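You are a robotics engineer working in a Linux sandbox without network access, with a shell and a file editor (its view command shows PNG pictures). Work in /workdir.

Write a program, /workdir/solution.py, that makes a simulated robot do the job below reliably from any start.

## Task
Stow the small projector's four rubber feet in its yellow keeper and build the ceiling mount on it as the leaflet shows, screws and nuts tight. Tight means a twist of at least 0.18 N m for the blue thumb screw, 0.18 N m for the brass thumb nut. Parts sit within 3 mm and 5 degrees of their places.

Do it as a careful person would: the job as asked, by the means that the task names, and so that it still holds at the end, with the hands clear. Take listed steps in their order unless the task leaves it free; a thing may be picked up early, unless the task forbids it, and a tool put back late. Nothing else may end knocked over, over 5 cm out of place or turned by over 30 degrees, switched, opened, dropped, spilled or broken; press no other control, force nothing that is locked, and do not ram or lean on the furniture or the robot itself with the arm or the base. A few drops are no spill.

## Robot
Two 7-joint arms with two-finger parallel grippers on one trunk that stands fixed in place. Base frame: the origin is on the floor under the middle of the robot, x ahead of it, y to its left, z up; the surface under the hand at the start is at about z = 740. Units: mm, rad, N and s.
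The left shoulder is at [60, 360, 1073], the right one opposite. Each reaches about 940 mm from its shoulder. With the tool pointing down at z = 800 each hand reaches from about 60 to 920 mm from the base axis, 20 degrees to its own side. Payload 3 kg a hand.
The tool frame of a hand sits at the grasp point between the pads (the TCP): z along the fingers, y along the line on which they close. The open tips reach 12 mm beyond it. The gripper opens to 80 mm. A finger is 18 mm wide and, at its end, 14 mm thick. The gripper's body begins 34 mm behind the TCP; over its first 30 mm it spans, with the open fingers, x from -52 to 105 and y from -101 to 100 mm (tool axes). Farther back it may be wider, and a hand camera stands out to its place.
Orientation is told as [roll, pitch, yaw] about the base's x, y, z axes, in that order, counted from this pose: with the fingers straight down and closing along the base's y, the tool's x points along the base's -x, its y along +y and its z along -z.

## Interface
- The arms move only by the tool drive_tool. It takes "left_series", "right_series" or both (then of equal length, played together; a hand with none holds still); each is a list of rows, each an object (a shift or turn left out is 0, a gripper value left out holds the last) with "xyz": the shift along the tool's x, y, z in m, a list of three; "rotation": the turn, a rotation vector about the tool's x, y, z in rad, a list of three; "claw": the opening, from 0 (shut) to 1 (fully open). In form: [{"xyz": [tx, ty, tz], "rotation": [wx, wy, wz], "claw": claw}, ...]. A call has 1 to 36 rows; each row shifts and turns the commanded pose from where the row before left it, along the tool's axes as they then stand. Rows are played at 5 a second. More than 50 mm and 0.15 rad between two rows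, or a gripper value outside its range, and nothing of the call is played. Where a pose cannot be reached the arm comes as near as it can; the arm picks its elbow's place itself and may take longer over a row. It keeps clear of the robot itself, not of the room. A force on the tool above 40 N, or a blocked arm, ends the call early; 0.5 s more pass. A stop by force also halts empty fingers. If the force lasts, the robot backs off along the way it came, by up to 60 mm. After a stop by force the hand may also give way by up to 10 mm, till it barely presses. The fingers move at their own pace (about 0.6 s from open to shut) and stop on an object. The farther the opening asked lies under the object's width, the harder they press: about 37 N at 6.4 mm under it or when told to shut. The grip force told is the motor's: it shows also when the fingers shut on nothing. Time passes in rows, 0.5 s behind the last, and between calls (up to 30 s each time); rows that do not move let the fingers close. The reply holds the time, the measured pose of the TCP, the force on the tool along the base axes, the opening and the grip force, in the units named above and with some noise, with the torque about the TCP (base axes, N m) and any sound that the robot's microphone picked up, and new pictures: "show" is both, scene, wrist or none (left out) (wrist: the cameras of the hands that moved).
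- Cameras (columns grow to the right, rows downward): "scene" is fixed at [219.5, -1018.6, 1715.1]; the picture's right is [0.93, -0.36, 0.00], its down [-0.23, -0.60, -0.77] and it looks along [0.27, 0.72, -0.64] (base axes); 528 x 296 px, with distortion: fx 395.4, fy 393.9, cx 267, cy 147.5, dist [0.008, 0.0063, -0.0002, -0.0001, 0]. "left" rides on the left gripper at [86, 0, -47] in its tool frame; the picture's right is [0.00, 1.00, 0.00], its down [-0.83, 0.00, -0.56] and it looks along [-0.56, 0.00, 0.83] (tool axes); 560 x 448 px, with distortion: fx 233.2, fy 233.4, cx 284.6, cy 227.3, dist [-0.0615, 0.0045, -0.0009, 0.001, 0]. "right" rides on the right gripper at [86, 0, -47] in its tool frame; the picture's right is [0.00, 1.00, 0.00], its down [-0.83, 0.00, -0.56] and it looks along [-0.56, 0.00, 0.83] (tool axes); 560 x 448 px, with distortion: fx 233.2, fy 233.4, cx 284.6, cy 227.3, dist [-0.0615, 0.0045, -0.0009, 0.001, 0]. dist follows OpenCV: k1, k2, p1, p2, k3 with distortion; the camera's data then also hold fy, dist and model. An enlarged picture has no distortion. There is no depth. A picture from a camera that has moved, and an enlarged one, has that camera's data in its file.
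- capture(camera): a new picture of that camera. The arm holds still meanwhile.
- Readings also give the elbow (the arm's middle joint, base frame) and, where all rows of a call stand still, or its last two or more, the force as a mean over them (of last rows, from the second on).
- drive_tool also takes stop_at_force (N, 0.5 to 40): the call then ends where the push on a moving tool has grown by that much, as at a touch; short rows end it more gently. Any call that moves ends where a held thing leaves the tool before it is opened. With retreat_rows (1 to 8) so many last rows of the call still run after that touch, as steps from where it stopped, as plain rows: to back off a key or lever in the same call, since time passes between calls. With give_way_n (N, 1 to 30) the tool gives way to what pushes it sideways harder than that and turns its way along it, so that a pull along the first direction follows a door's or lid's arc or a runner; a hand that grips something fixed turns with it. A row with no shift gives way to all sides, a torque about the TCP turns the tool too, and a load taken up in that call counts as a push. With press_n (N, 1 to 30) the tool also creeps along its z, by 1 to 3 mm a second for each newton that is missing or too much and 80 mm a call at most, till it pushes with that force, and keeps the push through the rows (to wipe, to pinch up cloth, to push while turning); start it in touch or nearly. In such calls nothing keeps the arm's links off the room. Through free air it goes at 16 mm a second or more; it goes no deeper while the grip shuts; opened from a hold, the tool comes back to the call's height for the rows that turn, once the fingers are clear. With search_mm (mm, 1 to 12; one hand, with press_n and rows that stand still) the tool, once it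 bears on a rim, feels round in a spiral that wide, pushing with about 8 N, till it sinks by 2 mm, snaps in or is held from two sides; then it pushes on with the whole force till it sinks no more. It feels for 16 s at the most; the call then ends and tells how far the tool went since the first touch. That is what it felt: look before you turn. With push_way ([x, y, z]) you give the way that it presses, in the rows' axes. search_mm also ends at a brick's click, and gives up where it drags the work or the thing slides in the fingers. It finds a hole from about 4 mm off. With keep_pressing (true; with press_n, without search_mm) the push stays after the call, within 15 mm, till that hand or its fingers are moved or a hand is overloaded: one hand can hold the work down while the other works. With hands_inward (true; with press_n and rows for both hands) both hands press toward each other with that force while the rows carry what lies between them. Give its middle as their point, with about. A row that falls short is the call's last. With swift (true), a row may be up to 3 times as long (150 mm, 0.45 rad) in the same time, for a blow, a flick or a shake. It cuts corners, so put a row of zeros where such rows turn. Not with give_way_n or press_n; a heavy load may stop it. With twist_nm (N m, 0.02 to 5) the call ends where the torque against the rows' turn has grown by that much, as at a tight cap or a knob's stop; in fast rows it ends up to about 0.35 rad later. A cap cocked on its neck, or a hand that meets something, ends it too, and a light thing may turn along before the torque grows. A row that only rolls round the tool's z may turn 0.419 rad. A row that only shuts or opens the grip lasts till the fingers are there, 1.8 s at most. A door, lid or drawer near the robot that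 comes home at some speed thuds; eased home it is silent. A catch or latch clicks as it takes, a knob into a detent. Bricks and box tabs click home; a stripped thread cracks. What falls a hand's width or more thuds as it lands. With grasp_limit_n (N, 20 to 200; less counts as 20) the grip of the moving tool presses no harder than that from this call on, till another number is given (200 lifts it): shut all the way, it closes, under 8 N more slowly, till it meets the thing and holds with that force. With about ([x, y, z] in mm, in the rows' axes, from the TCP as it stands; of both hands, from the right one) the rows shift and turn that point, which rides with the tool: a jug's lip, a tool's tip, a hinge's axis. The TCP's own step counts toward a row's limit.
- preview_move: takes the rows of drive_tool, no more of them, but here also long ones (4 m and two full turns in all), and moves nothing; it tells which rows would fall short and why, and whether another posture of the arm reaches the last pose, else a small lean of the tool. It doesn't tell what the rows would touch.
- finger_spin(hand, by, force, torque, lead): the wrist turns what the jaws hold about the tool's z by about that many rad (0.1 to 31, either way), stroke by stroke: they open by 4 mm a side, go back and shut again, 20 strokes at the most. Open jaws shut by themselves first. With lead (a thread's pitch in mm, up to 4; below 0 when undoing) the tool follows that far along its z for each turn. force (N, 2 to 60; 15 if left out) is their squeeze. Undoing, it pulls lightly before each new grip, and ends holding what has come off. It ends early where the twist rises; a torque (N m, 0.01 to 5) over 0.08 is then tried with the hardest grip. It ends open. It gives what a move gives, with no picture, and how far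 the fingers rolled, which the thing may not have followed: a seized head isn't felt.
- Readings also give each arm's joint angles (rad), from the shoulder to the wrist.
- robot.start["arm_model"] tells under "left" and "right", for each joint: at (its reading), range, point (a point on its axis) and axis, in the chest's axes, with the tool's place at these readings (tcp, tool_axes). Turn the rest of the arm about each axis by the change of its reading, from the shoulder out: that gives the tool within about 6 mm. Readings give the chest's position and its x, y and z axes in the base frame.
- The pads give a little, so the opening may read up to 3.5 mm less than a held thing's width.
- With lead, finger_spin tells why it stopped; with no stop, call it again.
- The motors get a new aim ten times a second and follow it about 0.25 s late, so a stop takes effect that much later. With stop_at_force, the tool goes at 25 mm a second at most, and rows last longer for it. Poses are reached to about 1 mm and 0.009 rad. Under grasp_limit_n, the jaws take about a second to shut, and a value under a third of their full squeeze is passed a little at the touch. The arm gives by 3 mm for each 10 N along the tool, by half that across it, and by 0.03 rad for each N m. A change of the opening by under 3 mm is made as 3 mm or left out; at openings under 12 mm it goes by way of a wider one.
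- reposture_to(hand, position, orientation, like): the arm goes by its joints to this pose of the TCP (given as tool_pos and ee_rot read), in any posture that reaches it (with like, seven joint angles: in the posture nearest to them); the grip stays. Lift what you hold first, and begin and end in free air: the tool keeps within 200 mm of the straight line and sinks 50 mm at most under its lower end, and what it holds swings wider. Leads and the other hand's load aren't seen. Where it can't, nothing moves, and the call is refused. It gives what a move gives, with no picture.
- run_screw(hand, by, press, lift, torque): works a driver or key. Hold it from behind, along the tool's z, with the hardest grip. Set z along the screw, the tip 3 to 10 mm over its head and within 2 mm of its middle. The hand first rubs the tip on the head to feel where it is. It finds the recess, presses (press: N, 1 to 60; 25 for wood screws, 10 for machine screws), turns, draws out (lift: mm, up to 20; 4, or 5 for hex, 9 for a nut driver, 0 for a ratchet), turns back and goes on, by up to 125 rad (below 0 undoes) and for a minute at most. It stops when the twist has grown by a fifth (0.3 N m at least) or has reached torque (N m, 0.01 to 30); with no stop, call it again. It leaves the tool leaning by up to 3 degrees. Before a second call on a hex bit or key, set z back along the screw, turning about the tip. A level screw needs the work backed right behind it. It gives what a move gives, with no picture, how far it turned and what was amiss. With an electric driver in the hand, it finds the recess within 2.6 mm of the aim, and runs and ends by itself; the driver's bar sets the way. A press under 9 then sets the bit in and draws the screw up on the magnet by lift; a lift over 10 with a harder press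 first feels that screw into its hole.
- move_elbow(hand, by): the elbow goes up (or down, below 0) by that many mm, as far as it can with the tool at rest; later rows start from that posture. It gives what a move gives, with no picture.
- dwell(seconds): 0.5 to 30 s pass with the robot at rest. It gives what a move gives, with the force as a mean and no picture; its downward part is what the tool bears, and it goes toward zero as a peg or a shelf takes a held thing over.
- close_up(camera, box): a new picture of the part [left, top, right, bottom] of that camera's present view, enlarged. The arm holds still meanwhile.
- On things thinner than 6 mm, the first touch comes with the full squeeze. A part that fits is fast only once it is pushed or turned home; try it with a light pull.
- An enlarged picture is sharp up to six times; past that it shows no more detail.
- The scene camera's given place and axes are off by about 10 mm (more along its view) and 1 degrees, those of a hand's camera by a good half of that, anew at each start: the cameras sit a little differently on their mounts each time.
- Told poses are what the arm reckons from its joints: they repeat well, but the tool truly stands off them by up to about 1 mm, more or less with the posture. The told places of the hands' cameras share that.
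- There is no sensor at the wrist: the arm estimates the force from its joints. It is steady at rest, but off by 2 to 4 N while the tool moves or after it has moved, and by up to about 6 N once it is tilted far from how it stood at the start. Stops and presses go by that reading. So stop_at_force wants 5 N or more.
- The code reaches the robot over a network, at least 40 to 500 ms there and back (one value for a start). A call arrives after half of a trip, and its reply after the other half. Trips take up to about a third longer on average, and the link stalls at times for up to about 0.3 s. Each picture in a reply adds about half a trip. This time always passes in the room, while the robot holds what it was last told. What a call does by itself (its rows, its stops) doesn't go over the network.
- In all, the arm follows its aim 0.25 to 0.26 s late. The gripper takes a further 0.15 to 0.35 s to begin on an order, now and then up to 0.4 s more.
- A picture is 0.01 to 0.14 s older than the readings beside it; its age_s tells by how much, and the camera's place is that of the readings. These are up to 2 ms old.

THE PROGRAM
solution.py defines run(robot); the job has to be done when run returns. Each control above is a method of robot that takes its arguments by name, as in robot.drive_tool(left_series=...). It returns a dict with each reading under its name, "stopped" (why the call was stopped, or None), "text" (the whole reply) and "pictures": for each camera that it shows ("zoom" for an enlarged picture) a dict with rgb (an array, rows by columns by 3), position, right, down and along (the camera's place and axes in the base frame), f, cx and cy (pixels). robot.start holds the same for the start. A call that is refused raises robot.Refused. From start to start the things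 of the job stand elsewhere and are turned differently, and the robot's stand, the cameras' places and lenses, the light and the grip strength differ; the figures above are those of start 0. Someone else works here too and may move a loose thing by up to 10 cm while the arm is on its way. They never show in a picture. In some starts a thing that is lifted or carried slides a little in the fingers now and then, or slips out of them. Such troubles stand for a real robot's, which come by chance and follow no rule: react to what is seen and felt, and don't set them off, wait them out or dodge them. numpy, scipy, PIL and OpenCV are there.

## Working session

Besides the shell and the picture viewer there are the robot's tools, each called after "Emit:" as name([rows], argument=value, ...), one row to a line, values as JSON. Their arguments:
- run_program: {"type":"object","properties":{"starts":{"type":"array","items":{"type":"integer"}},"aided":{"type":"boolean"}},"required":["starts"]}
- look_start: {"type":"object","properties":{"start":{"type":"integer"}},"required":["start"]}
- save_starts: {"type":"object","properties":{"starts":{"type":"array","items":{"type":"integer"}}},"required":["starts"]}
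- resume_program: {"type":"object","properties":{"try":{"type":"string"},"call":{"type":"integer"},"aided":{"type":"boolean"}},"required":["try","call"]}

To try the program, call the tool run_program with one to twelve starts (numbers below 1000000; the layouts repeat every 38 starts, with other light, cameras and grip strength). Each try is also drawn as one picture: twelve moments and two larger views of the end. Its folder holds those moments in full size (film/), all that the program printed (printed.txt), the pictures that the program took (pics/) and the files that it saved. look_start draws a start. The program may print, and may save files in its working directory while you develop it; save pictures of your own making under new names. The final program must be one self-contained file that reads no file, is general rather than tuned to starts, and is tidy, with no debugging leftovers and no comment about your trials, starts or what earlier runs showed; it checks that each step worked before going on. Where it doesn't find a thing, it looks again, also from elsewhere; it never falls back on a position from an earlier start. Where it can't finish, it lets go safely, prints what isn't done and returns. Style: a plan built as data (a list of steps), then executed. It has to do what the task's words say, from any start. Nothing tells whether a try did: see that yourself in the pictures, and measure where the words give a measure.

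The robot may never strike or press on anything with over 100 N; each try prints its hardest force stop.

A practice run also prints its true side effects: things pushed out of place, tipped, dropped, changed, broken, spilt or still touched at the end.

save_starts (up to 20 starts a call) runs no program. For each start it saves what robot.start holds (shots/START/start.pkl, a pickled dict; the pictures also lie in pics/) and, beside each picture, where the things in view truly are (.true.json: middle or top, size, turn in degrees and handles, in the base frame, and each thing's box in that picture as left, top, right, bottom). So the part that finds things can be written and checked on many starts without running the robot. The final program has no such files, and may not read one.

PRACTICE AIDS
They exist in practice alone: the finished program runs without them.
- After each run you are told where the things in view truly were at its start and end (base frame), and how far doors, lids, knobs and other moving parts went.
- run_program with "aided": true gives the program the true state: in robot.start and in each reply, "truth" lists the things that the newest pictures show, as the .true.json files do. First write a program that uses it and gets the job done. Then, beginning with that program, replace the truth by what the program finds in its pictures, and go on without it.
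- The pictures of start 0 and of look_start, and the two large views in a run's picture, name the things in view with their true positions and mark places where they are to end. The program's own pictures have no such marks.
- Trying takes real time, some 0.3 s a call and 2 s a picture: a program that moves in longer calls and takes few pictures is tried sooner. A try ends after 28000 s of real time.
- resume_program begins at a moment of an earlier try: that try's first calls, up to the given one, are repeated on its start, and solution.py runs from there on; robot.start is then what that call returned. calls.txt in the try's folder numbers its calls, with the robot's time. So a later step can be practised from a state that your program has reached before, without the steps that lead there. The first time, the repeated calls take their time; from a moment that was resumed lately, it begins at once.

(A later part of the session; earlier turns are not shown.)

```bash
cd /workdir && ls && cat dev/build.sh && wc -l src/*
```

```text
bak
ck
dev
m1.png
m2.png
m3.png
pics
runs
shots
solution.py
src
start0
#!/bin/bash
cd /workdir; python - "$@" <<'PY'
import sys,glob,ast
s='\n\n\n'.join(open(f).read().strip('\n') for f in sorted(glob.glob('src/*.py'))+['dev/%s.py'%e for e in sys.argv[1:]])+'\n'
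ast.parse(s); open('solution.py','w').write(s); print(s.count('\n'),'solution.py')
PY
   326 src/a_geometry.py
   272 src/b_models.py
   248 src/c_vision.py
    99 src/d_arm.py
   175 src/e_hand.py
   130 src/f_scene.py
   234 src/g_search.py
   422 src/h_planner.py
    47 src/i_plan.py
   277 src/j_scout.py
   356 src/k_work.py
    11 src/l_run.py
  2597 total
```

```bash
cd /workdir && bash dev/build.sh && cat src/k_work.py src/i_plan.py src/l_run.py
```

```text
2604 solution.py
# -------------------------------------------------------------------------------------------------- work

TIGHT = 0.18  # N m, for screws and nuts alike
TWIST_NOISE = 0.1  # of one reading
STROKE = 1.25  # how far the wrist rolls at a time to turn them
PUSH = 10.0  # how far the hand aims beyond the end of a push fit: the arm's give turns that into the force
PATIENCE = 24  # how many moves and searches one step may take


class Worker(Scout):
    """Carries out the steps of a plan: picks, puts, presses and screws, and checks each result."""

    def __init__(self, robot, seats):
        super().__init__(robot)
        self.seats = seats
        self.finished = set()  # the steps without a seat that are done
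        self.tries = Counter()
        self.sunk = Counter()  # how far the part in each seat has been screwed down

    def is_done(self, step):
        if not step.seat:
            return step in self.finished
        thing = self.scene.anchor(step.seat)
        return bool(thing) and (thing.fast or {'place': True, 'align': thing.aligned}.get(step.action, False))

    def execute(self, plan):
        """Work on the first step that is not done, thinking it over after each setback, until none is left."""
        lost, trouble = None, 'there is no headway'
        while step := next((step for step in plan if not self.is_done(step)), None):
            if not self.tries[step]:
                self.planner.shunned.clear()
            elif self.tries[step] >= PATIENCE:
                raise Setback(trouble)
            self.tries[step] += 1
            try:
                if lost:
                    self.refind(lost)
                    lost = None
                elif getattr(self, step.action)(step):
                    self.finished.add(step)
            except Setback as setback:
                lost, trouble = self.dropped() or setback.thing, str(setback)

    @property
    def held(self):
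        return [hand.load for hand in self.hands if hand.load]

    def dropped(self):
        """The thing that has left the jaws unasked, if one has."""
        for hand in self.hands:
            if hand.load:
                hand.call('dwell', seconds=1.0)
                if hand.empty:
                    thing, hand.load = hand.load, None
                    return thing

    def withdraw(self):
        """Put down what is held and take both hands out of the way."""
        for _ in range(3):
            with suppress(Setback):
                self.dropped()
                if self.held:
                    self.perform(self.planner.choose(self.held, None))
            for hand in self.hands:
                with suppress(Setback):
                    self.follow_path(hand, hand.home)
            if not self.held:
                break

    # the actions of the plan; those without a seat tell when they have finished

    def find_things(self, step):
        self.survey(stray=40 * (self.tries[step] > 1))
        return True

    def draw_near(self, step):
        """Drag the projector if some of the work on it would be out of reach."""
        stretch = self.planner.stretch
        enough = max(stretch(self.scene.projector.pose) - 20, EASY_REACH + 12)
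        if self.held:
            return self.perform(self.planner.choose(self.held, None))
        if stretch(self.scene.projector.pose) < EASY_REACH + 20 or self.tries[step] > PATIENCE / 2:
            return True
        try:
            move = self.planner.drag(lambda pose: stretch(pose) < enough)
        except Blocked:
            return True
        self.perform(move)

    def gather(self, step):
        """Fetch the parts that the assembly would put out of reach later on."""
        scene = self.scene
        later = sum((seat.kind.shape.solids.moved(scene.projector.pose @ seat.pose) for seat in self.seats
                     if seat.kind not in (POST, PIN)), scene.solids(*scene.loose()))
        for thing in scene.loose():
            thing.remote = thing.remote or not (thing in scene.riders() or self.planner.can_grip(thing, later))
        parts = self.held or [thing for thing in scene.loose() if thing.remote]
        if not parts or self.tries[step] > PATIENCE / 2:
            return True
        try:
            move = self.planner.set_aside(parts, Solids(), far=not self.held)
        except Blocked:
            return True
        self.perform(move)

    def place(self, step):
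        """Take a part one leg of its way to a seat, or make room for that."""
        scene, seat = self.scene, step.seat
        if not scene.loose(seat.kind):
            self.search(seat.kind)
        intruders = [thing for thing in scene.intruders(seat) if thing not in self.held]
        parts = self.held or intruders or scene.loose(seat.kind)
        if not parts:
            self.tries[step] += PATIENCE // 3
            raise Setback(f'no {seat.kind.name} is to be found')
        if not self.held and parts[0].kind is seat.kind and scene.sits(parts[0], seat):
            self.confirm(parts[0], seat)
        elif parts[0].kind is not seat.kind or len(intruders + self.held) > 1 or any(hand.askew for hand in self.hands):
            self.perform(self.planner.set_aside(parts, Solids()))
        else:
            try:
                move = self.planner.choose(parts, seat)
            except Blocked:
                move = self.way_out(parts, lambda thing: self.planner.choose([thing], seat))
            self.perform(move, seat)

    def press(self, step):
        self.work_on(step, self.planner.along_axis, self.press_home)

    def align(self, step):
        self.work_on(step, self.planner.across_leg, self.centre_arm)

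    def tighten(self, step):
        self.work_on(step, self.planner.along_axis, self.screw_down)

    def inspect(self, _):
        """Look the assembly over from all round, for the parts that nothing holds down."""
        scene = self.scene
        views = self.circle_round(apply(scene.projector.pose, [0, -30, 120]), 110, (280,), 5)
        if not self.refit(scene.projector, views, 4.0, LEVEL):
            raise Lost(scene.projector)
        for thing in scene.all(FOOT) + scene.all(POST) + scene.all(PIN):
            before = thing.middle
            if self.refit(thing, views, 5.0, LYING) is False or np.linalg.norm(thing.middle - before) > 4.5:
                if thing.kind is POST:  # it cannot go back in past the pin
                    scene.all(PIN)[0].seat = None
                raise Lost(thing, 'has left its place')
        return True

    # picking and putting

    def way_out(self, things, need):
        """A move that may end a blockage; where there is none, a loose thing is looked at anew."""
        if self.held:
            return self.planner.choose(self.held, None)
        try:
            return self.planner.make_room(things, need)
        except Blocked:
            if things[0].seat:
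                raise
            raise Lost(things[0], 'cannot be got at') from None

    def perform(self, move, seat=None):
        """Carry out a pull, or a transfer to a stop or into a seat."""
        if isinstance(move, Pull):
            with self.planner.trying(move.poses[0] @ move.grip.tool):
                return self.pull(move)
        if not move.hand.load:
            with self.planner.trying(move.source @ move.grip.tool):
                self.pick(move)
        with self.planner.trying(move.site.pose @ move.grip.tool):
            self.travel(move.hand, self.planner.outlook(move, move.hand.hold))
            if move.final:
                self.install(move, seat)
            else:
                self.put_down(move)

    def hover_over(self, hand, pose, grip):
        self.travel(hand, self.planner.hover(hand, pose @ grip.tool))
        hand.grip = grip
        hand.jaws(grip.opening)

    def close_in(self, hand, tool, thing):
        """Bring the open jaws straight on to a tool pose round a thing."""
        lowest = (carried(tool[None], finger_balls(hand.gap))[0] @ [0, 0, 1, -1]).min()
        tool = shift(z=max(0, self.scene.table + 1.2 - lowest)) @ tool
        self.planner.require_room(hand, tool, thing)
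        stopped = hand.move(tool @ shift(z=-26), step=8, stop_at_force=11) or hand.move(tool, step=5, stop_at_force=7)
        if stopped and apart(hand.pose, tool)[0] > 2.5:
            hand.move(tool @ shift(z=-HOVER))
            raise Lost(thing, 'or something else was in the way of the fingers')

    def grasp(self, hand, pose, thing):
        self.close_in(hand, pose @ hand.grip.tool, thing)
        hand.jaws(0)
        if not hand.fits:
            self.release(hand)
            raise Lost(thing, 'was not between the jaws as planned')

    def release(self, hand):
        hand.load = None
        hand.jaws(max(hand.grip.opening, hand.gap + 6))
        self.back_off(hand)

    def back_off(self, hand):
        hand.move(hand.pose @ shift(z=-HOVER), step=18, rest=1)

    def pick(self, transfer):
        thing, hand, grip = transfer[:3]
        thing.pose = transfer.source
        self.hover_over(hand, thing.pose, grip)
        self.sight(hand, thing, 7.0)
        self.grasp(hand, thing.pose, thing)
        start = hand.pose
        hand.load, hand.hold = thing, inverse(start) @ thing.pose
        hand.hold[1, 3] = inverse(grip.tool)[1, 3]
        thing.remote = thing.aligned = thing.fast = False
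        if hand.move(frame(self.planner.lift(thing)) @ start, step=5, rest=1, stop_at_force=32 if thing.kind is FOOT else 14):
            hand.call('dwell', seconds=1.0)
            if not hand.empty:
                hand.move(start, step=3, stop_at_force=25)
                self.release(hand)
            raise Lost(thing, 'could not be lifted')
        self.measure_hold(hand)

    def lower(self, hand, site):
        """Take the load along the site's way until it touches or is a little beyond; tells whether it has touched."""
        def tool(height):
            return frame(-height * site.way) @ site.pose @ inverse(hand.hold)

        stopped = hand.move(tool(site.depth + 8), tool(site.depth + 3), step=8, stop_at_force=11)
        if stopped:
            raise Setback(f'the {hand.side} arm was stopped: {stopped}')
        return hand.move(tool(-2.0), step=2.0, stop_at_force=7)

    def put_down(self, transfer):
        thing, hand = transfer[:2]
        spot, projector = transfer.site.pose[:3, 3], self.scene.projector
        if spot[2] > self.scene.table + DECK - 5 and self.refit(projector, [hand.look(spot, 150)], 4.0, LEVEL) is False:
            raise Lost(projector)
        self.measure_hold(hand)
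        self.lower(hand, transfer.site)
        self.release(hand)
        self.sight(hand, thing, 16.0)

    def install(self, transfer, seat):
        """Put the load into its seat, as far as it goes without turning or hard pressing."""
        thing, hand = transfer[:2]
        variant = inverse(self.scene.site(seat).pose) @ transfer.site.pose
        site = self.measure_site(hand, seat)
        site = site._replace(pose=frame(-seat.tight * site.way) @ site.pose @ variant, depth=seat.depth - seat.tight)
        self.measure_hold(hand)
        if hand.askew:
            raise Setback(f'the {thing.kind.name} has twisted in the jaws')
        self.planner.require_room(hand, site.pose @ inverse(hand.hold), thing)

        def left():
            return (site.pose[:3, 3] - thing.pose[:3, 3]) @ site.way

        try:
            if self.lower(hand, site) and left() > seat.slack and not hand.empty:
                hand.press(site.way, 10, search_mm=3)
            if left() > seat.slack:
                raise Setback(f'the {thing.kind.name} did not go in')
        except Setback:
            hand.move(frame(min(left() - site.depth - 12, 0) * site.way) @ hand.pose, step=6)
            self.measure_hold(hand)
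            raise
        self.release(hand)
        self.sunk[seat] = 0.0
        self.measure_seated(hand, thing, seat)

    def pull(self, pull):
        """Drag the projector by one of its sockets."""
        hand, grip, poses = pull
        projector = self.scene.projector
        self.hover_over(hand, projector.pose, grip)
        self.measure_projector(hand, [apply(projector.pose, grip.tool[:3, 3])])
        self.grasp(hand, projector.pose, projector)
        hold = inverse(poses[0]) @ hand.pose
        hand.drag([pose @ hold for pose in poses[1:]])
        self.scene.place(projector, poses[-1] @ inverse(poses[0]) @ projector.pose)
        self.release(hand)
        self.locate_projector()

    # fastening

    def work_on(self, step, access, means):
        """Work on a seated part by some means, or make room for that."""
        thing = self.scene.anchor(step.seat)
        try:
            hand, grip, pose = access(thing)
        except Blocked:
            return self.perform(self.way_out([thing], access))
        with self.planner.trying(pose @ grip.tool):
            means(hand, grip, pose, thing)

    def press_home(self, hand, grip, pose, thing):
        """Press on a part's top with the shut fingertips, and feel whether it has gone all the way down."""
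        if hand.pose[2, 2] > -0.999 or np.linalg.norm((hand.pose - pose)[:2, 3]) > 10 or self.planner.shunned:
            self.hover_over(hand, pose, grip)
            self.measure_seated(hand, thing, thing.seat)
        site = self.scene.site(thing.seat).pose
        home = frame(apply(site, [0, 0, 2 * thing.kind.middle[2] + TIP]), hand.pose[:3, :3])
        hand.jaws(0)
        hand.move(home @ shift(z=-9), step=20)
        way = 0.15 * unit((hand.arm.shoulder - home[:3, 3]) * [1, 1, 0]) - Z  # under load the arm strays outward
        stopped = hand.steer([frame((PUSH + 1.5 * min(len(self.planner.shunned), 3)) * way) @ home], step=1.5, rest=2)
        thing.fast = not stopped and hand.reading('ft_force')[2] > 8 and -3 < (hand.pose - home)[2, 3] < 1.6
        hand.steer([home @ shift(z=-HOVER)], step=15, rest=1)
        hand.jaws(grip.opening)
        self.measure_seated(hand, thing, thing.seat)
        if not thing.fast:
            raise Setback(f'the {thing.kind.name} does not go home')

    def centre_arm(self, hand, grip, pose, screw):
        """Pinch an arm's leg where it belongs, so that its end drops round the spacer's step if it has ridden up."""
        arm = self.scene.anchor(screw.seat.clamps)
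        self.hover_over(hand, pose, grip)
        self.measure_projector(hand, [screw.pose[:3, 3]])
        self.grasp(hand, self.scene.projector.pose @ arm.seat.pose, arm)
        self.release(hand)
        if self.offset_under(hand, arm, screw) > 1.8 and len(self.planner.shunned) < 2:
            raise Setback('the mount arm does not lie flat on its spacer')
        screw.aligned = True

    def screw_down(self, hand, grip, pose, thing):
        """Turn a part stroke by stroke until the jaws slip on it, with a twist that is measured to be enough."""
        seat, grip = thing.seat, grip._replace(tool=grip.tool @ turn(Z, -STROKE / 2))
        self.hover_over(hand, pose, grip)
        self.measure_seated(hand, thing, seat)
        self.close_in(hand, frame(thing.pose[:3, 3], pose[:3, :3]) @ grip.tool, thing)
        lead, rising, idle, slow = seat.pitch * STROKE / (2 * np.pi), False, [], []
        try:
            hand.jaws(grip.opening, grasp_limit_n=seat.squeeze)
            for depth in np.arange(self.sunk[seat] + lead, max(self.sunk[seat], seat.tight) + 16 * lead, lead):
                count = 7 if rising or depth > seat.tight else 1  # the twist peaks at the rim's lobes, so it is read often
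                twists = [hand.roll(thing, STROKE / count, True, lead * (depth < seat.tight) / count) for _ in range(count)]
                idle.append(hand.roll(thing, -STROKE, False))
                rising, slow = np.mean(twists) - np.mean(idle + [0]) > TIGHT / 2, slow[-7:] + [twists] if count > 1 else []
                if not rising:
                    self.sunk[seat] = depth
                elif len(slow) > 2 and np.mean(slow, 0).max() - np.mean(idle) > TIGHT + 1.5 * TWIST_NOISE / np.sqrt(len(slow)):
                    break
            else:
                raise Setback(f'the {thing.kind.name} does not get tight')
            thing.fast = self.sunk[seat] > seat.tight - 1.5
            if not thing.fast:
                for angle in (STROKE, -STROKE) * 4:
                    hand.roll(thing, angle, shut=angle < 0)
                self.sunk[seat], thing.aligned = self.sunk[seat] - 4 * lead, False
                raise Setback(f'the {thing.kind.name} jammed')
        finally:
            hand.jaws(grip.opening, grasp_limit_n=200)
            self.back_off(hand)
        self.measure_seated(hand, thing, seat)
# -------------------------------------------------------------------------------------------------- plan

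@dataclass(eq=False)
class Seat:
    """The place of one part, in the projector's frame."""
    name: str
    kind: Kind
    pose: np.ndarray
    marks: list  # what the part goes into or onto: each a seat (None for the projector itself) and a point
    depth: float  # how far it goes in
    way: tuple = (0, 0, -1)
    tight: float = 0.0  # the last stretch of the depth, which takes pressing or, with a pitch, turning
    pitch: float = 0.0
    squeeze: float = 200.0  # the grip to turn it with: the jaws slip before the thread comes to harm
    slack: float = 2.0  # how much earlier it may come to a stop
    clamps: 'Seat' = None


Step = namedtuple('Step', 'action seat', defaults=[None])


def build_plan():
    feet = [Seat(f'rubber foot {k + 1} in the keeper', FOOT, shift(x, y, RING_FLOOR), [(None, (x, y, 88))], 5.8,
                 tight=3.0, slack=1.5) for k, (x, y) in enumerate(RINGS)]
    spacers = [Seat(f'spacer {k + 1} in its socket', SPACER, shift(x, y, SOCKET_FLOOR), [(None, (x, y, 94))], 5.0, slack=2.5)
               for k, (x, y) in enumerate(SOCKETS)]
    bores = [(spacer, (x, y, 107.5)) for spacer, (x, y) in zip(spacers, SOCKETS)]
    arms = [Seat(f'arm {k + 1} on its spacers', ARM, half @ shift(STUD_X, 0, ARM_TOP), bores[2 * k:2 * k + 2], 2.5, slack=1.5)
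            for k, half in enumerate(HALVES)]
    screws = [Seat(f'thumb screw {k + 1} in its socket', SCREW, shift(x, y, ARM_TOP), [bores[k]], 21.5, tight=3.2, pitch=0.8,
                   squeeze=27.0, clamps=arms[k // 2]) for k, (x, y) in enumerate(SOCKETS)]
    studs = [(arm, (x, 0, 120)) for arm, x in zip(arms, (STUD_X, -STUD_X))]
    disc = Seat('the disc on the studs', DISC, shift(z=DISC_TOP), studs, 15.5, slack=2.5)
    nuts = [Seat(f'thumb nut {k + 1} on its stud', NUT, shift(*stud[1][:2], DISC_TOP), [stud], 12.5, tight=6.0, pitch=1.0,
                 slack=3.5) for k, stud in enumerate(studs)]
    cheeks = [(disc, (0, y, DISC_TOP + PIN_HEIGHT)) for y in (-CHEEK, CHEEK)]
    post = Seat('the drop post in the clevis', POST, shift(z=DISC_TOP), cheeks, 45.5, slack=2.5)
    pin = Seat('the locking pin through the post', PIN, frame(cheeks[0][1], rotation(X, np.pi / 2)), cheeks, 46.0, (0, 1, 0))
    return ([Step('find_things'), Step('draw_near')]
            + [Step(action, foot) for foot in feet for action in ('place', 'press')]
            + [Step('gather')] + [Step('place', seat) for seat in spacers + arms + screws]
            + [Step(action, screw) for action in ('align', 'tighten') for screw in screws]
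            + [Step('place', seat) for seat in [disc] + nuts]
            + [Step('tighten', nut) for nut in nuts]
            + [Step('place', post), Step('place', pin), Step('inspect')])


def run(robot):
    plan = build_plan()
    worker = Worker(robot, [step.seat for step in plan if step.action == 'place'])
    try:
        worker.execute(plan)
    except Exception as trouble:  # whatever it is, the hands still have to let go and get clear
        print(f'Giving up: {trouble}.')
    worker.withdraw()
    for step in plan:
        if not worker.is_done(step):
            print('Not done:', step.action.replace('_', ' '), step.seat.name if step.seat else '')
```

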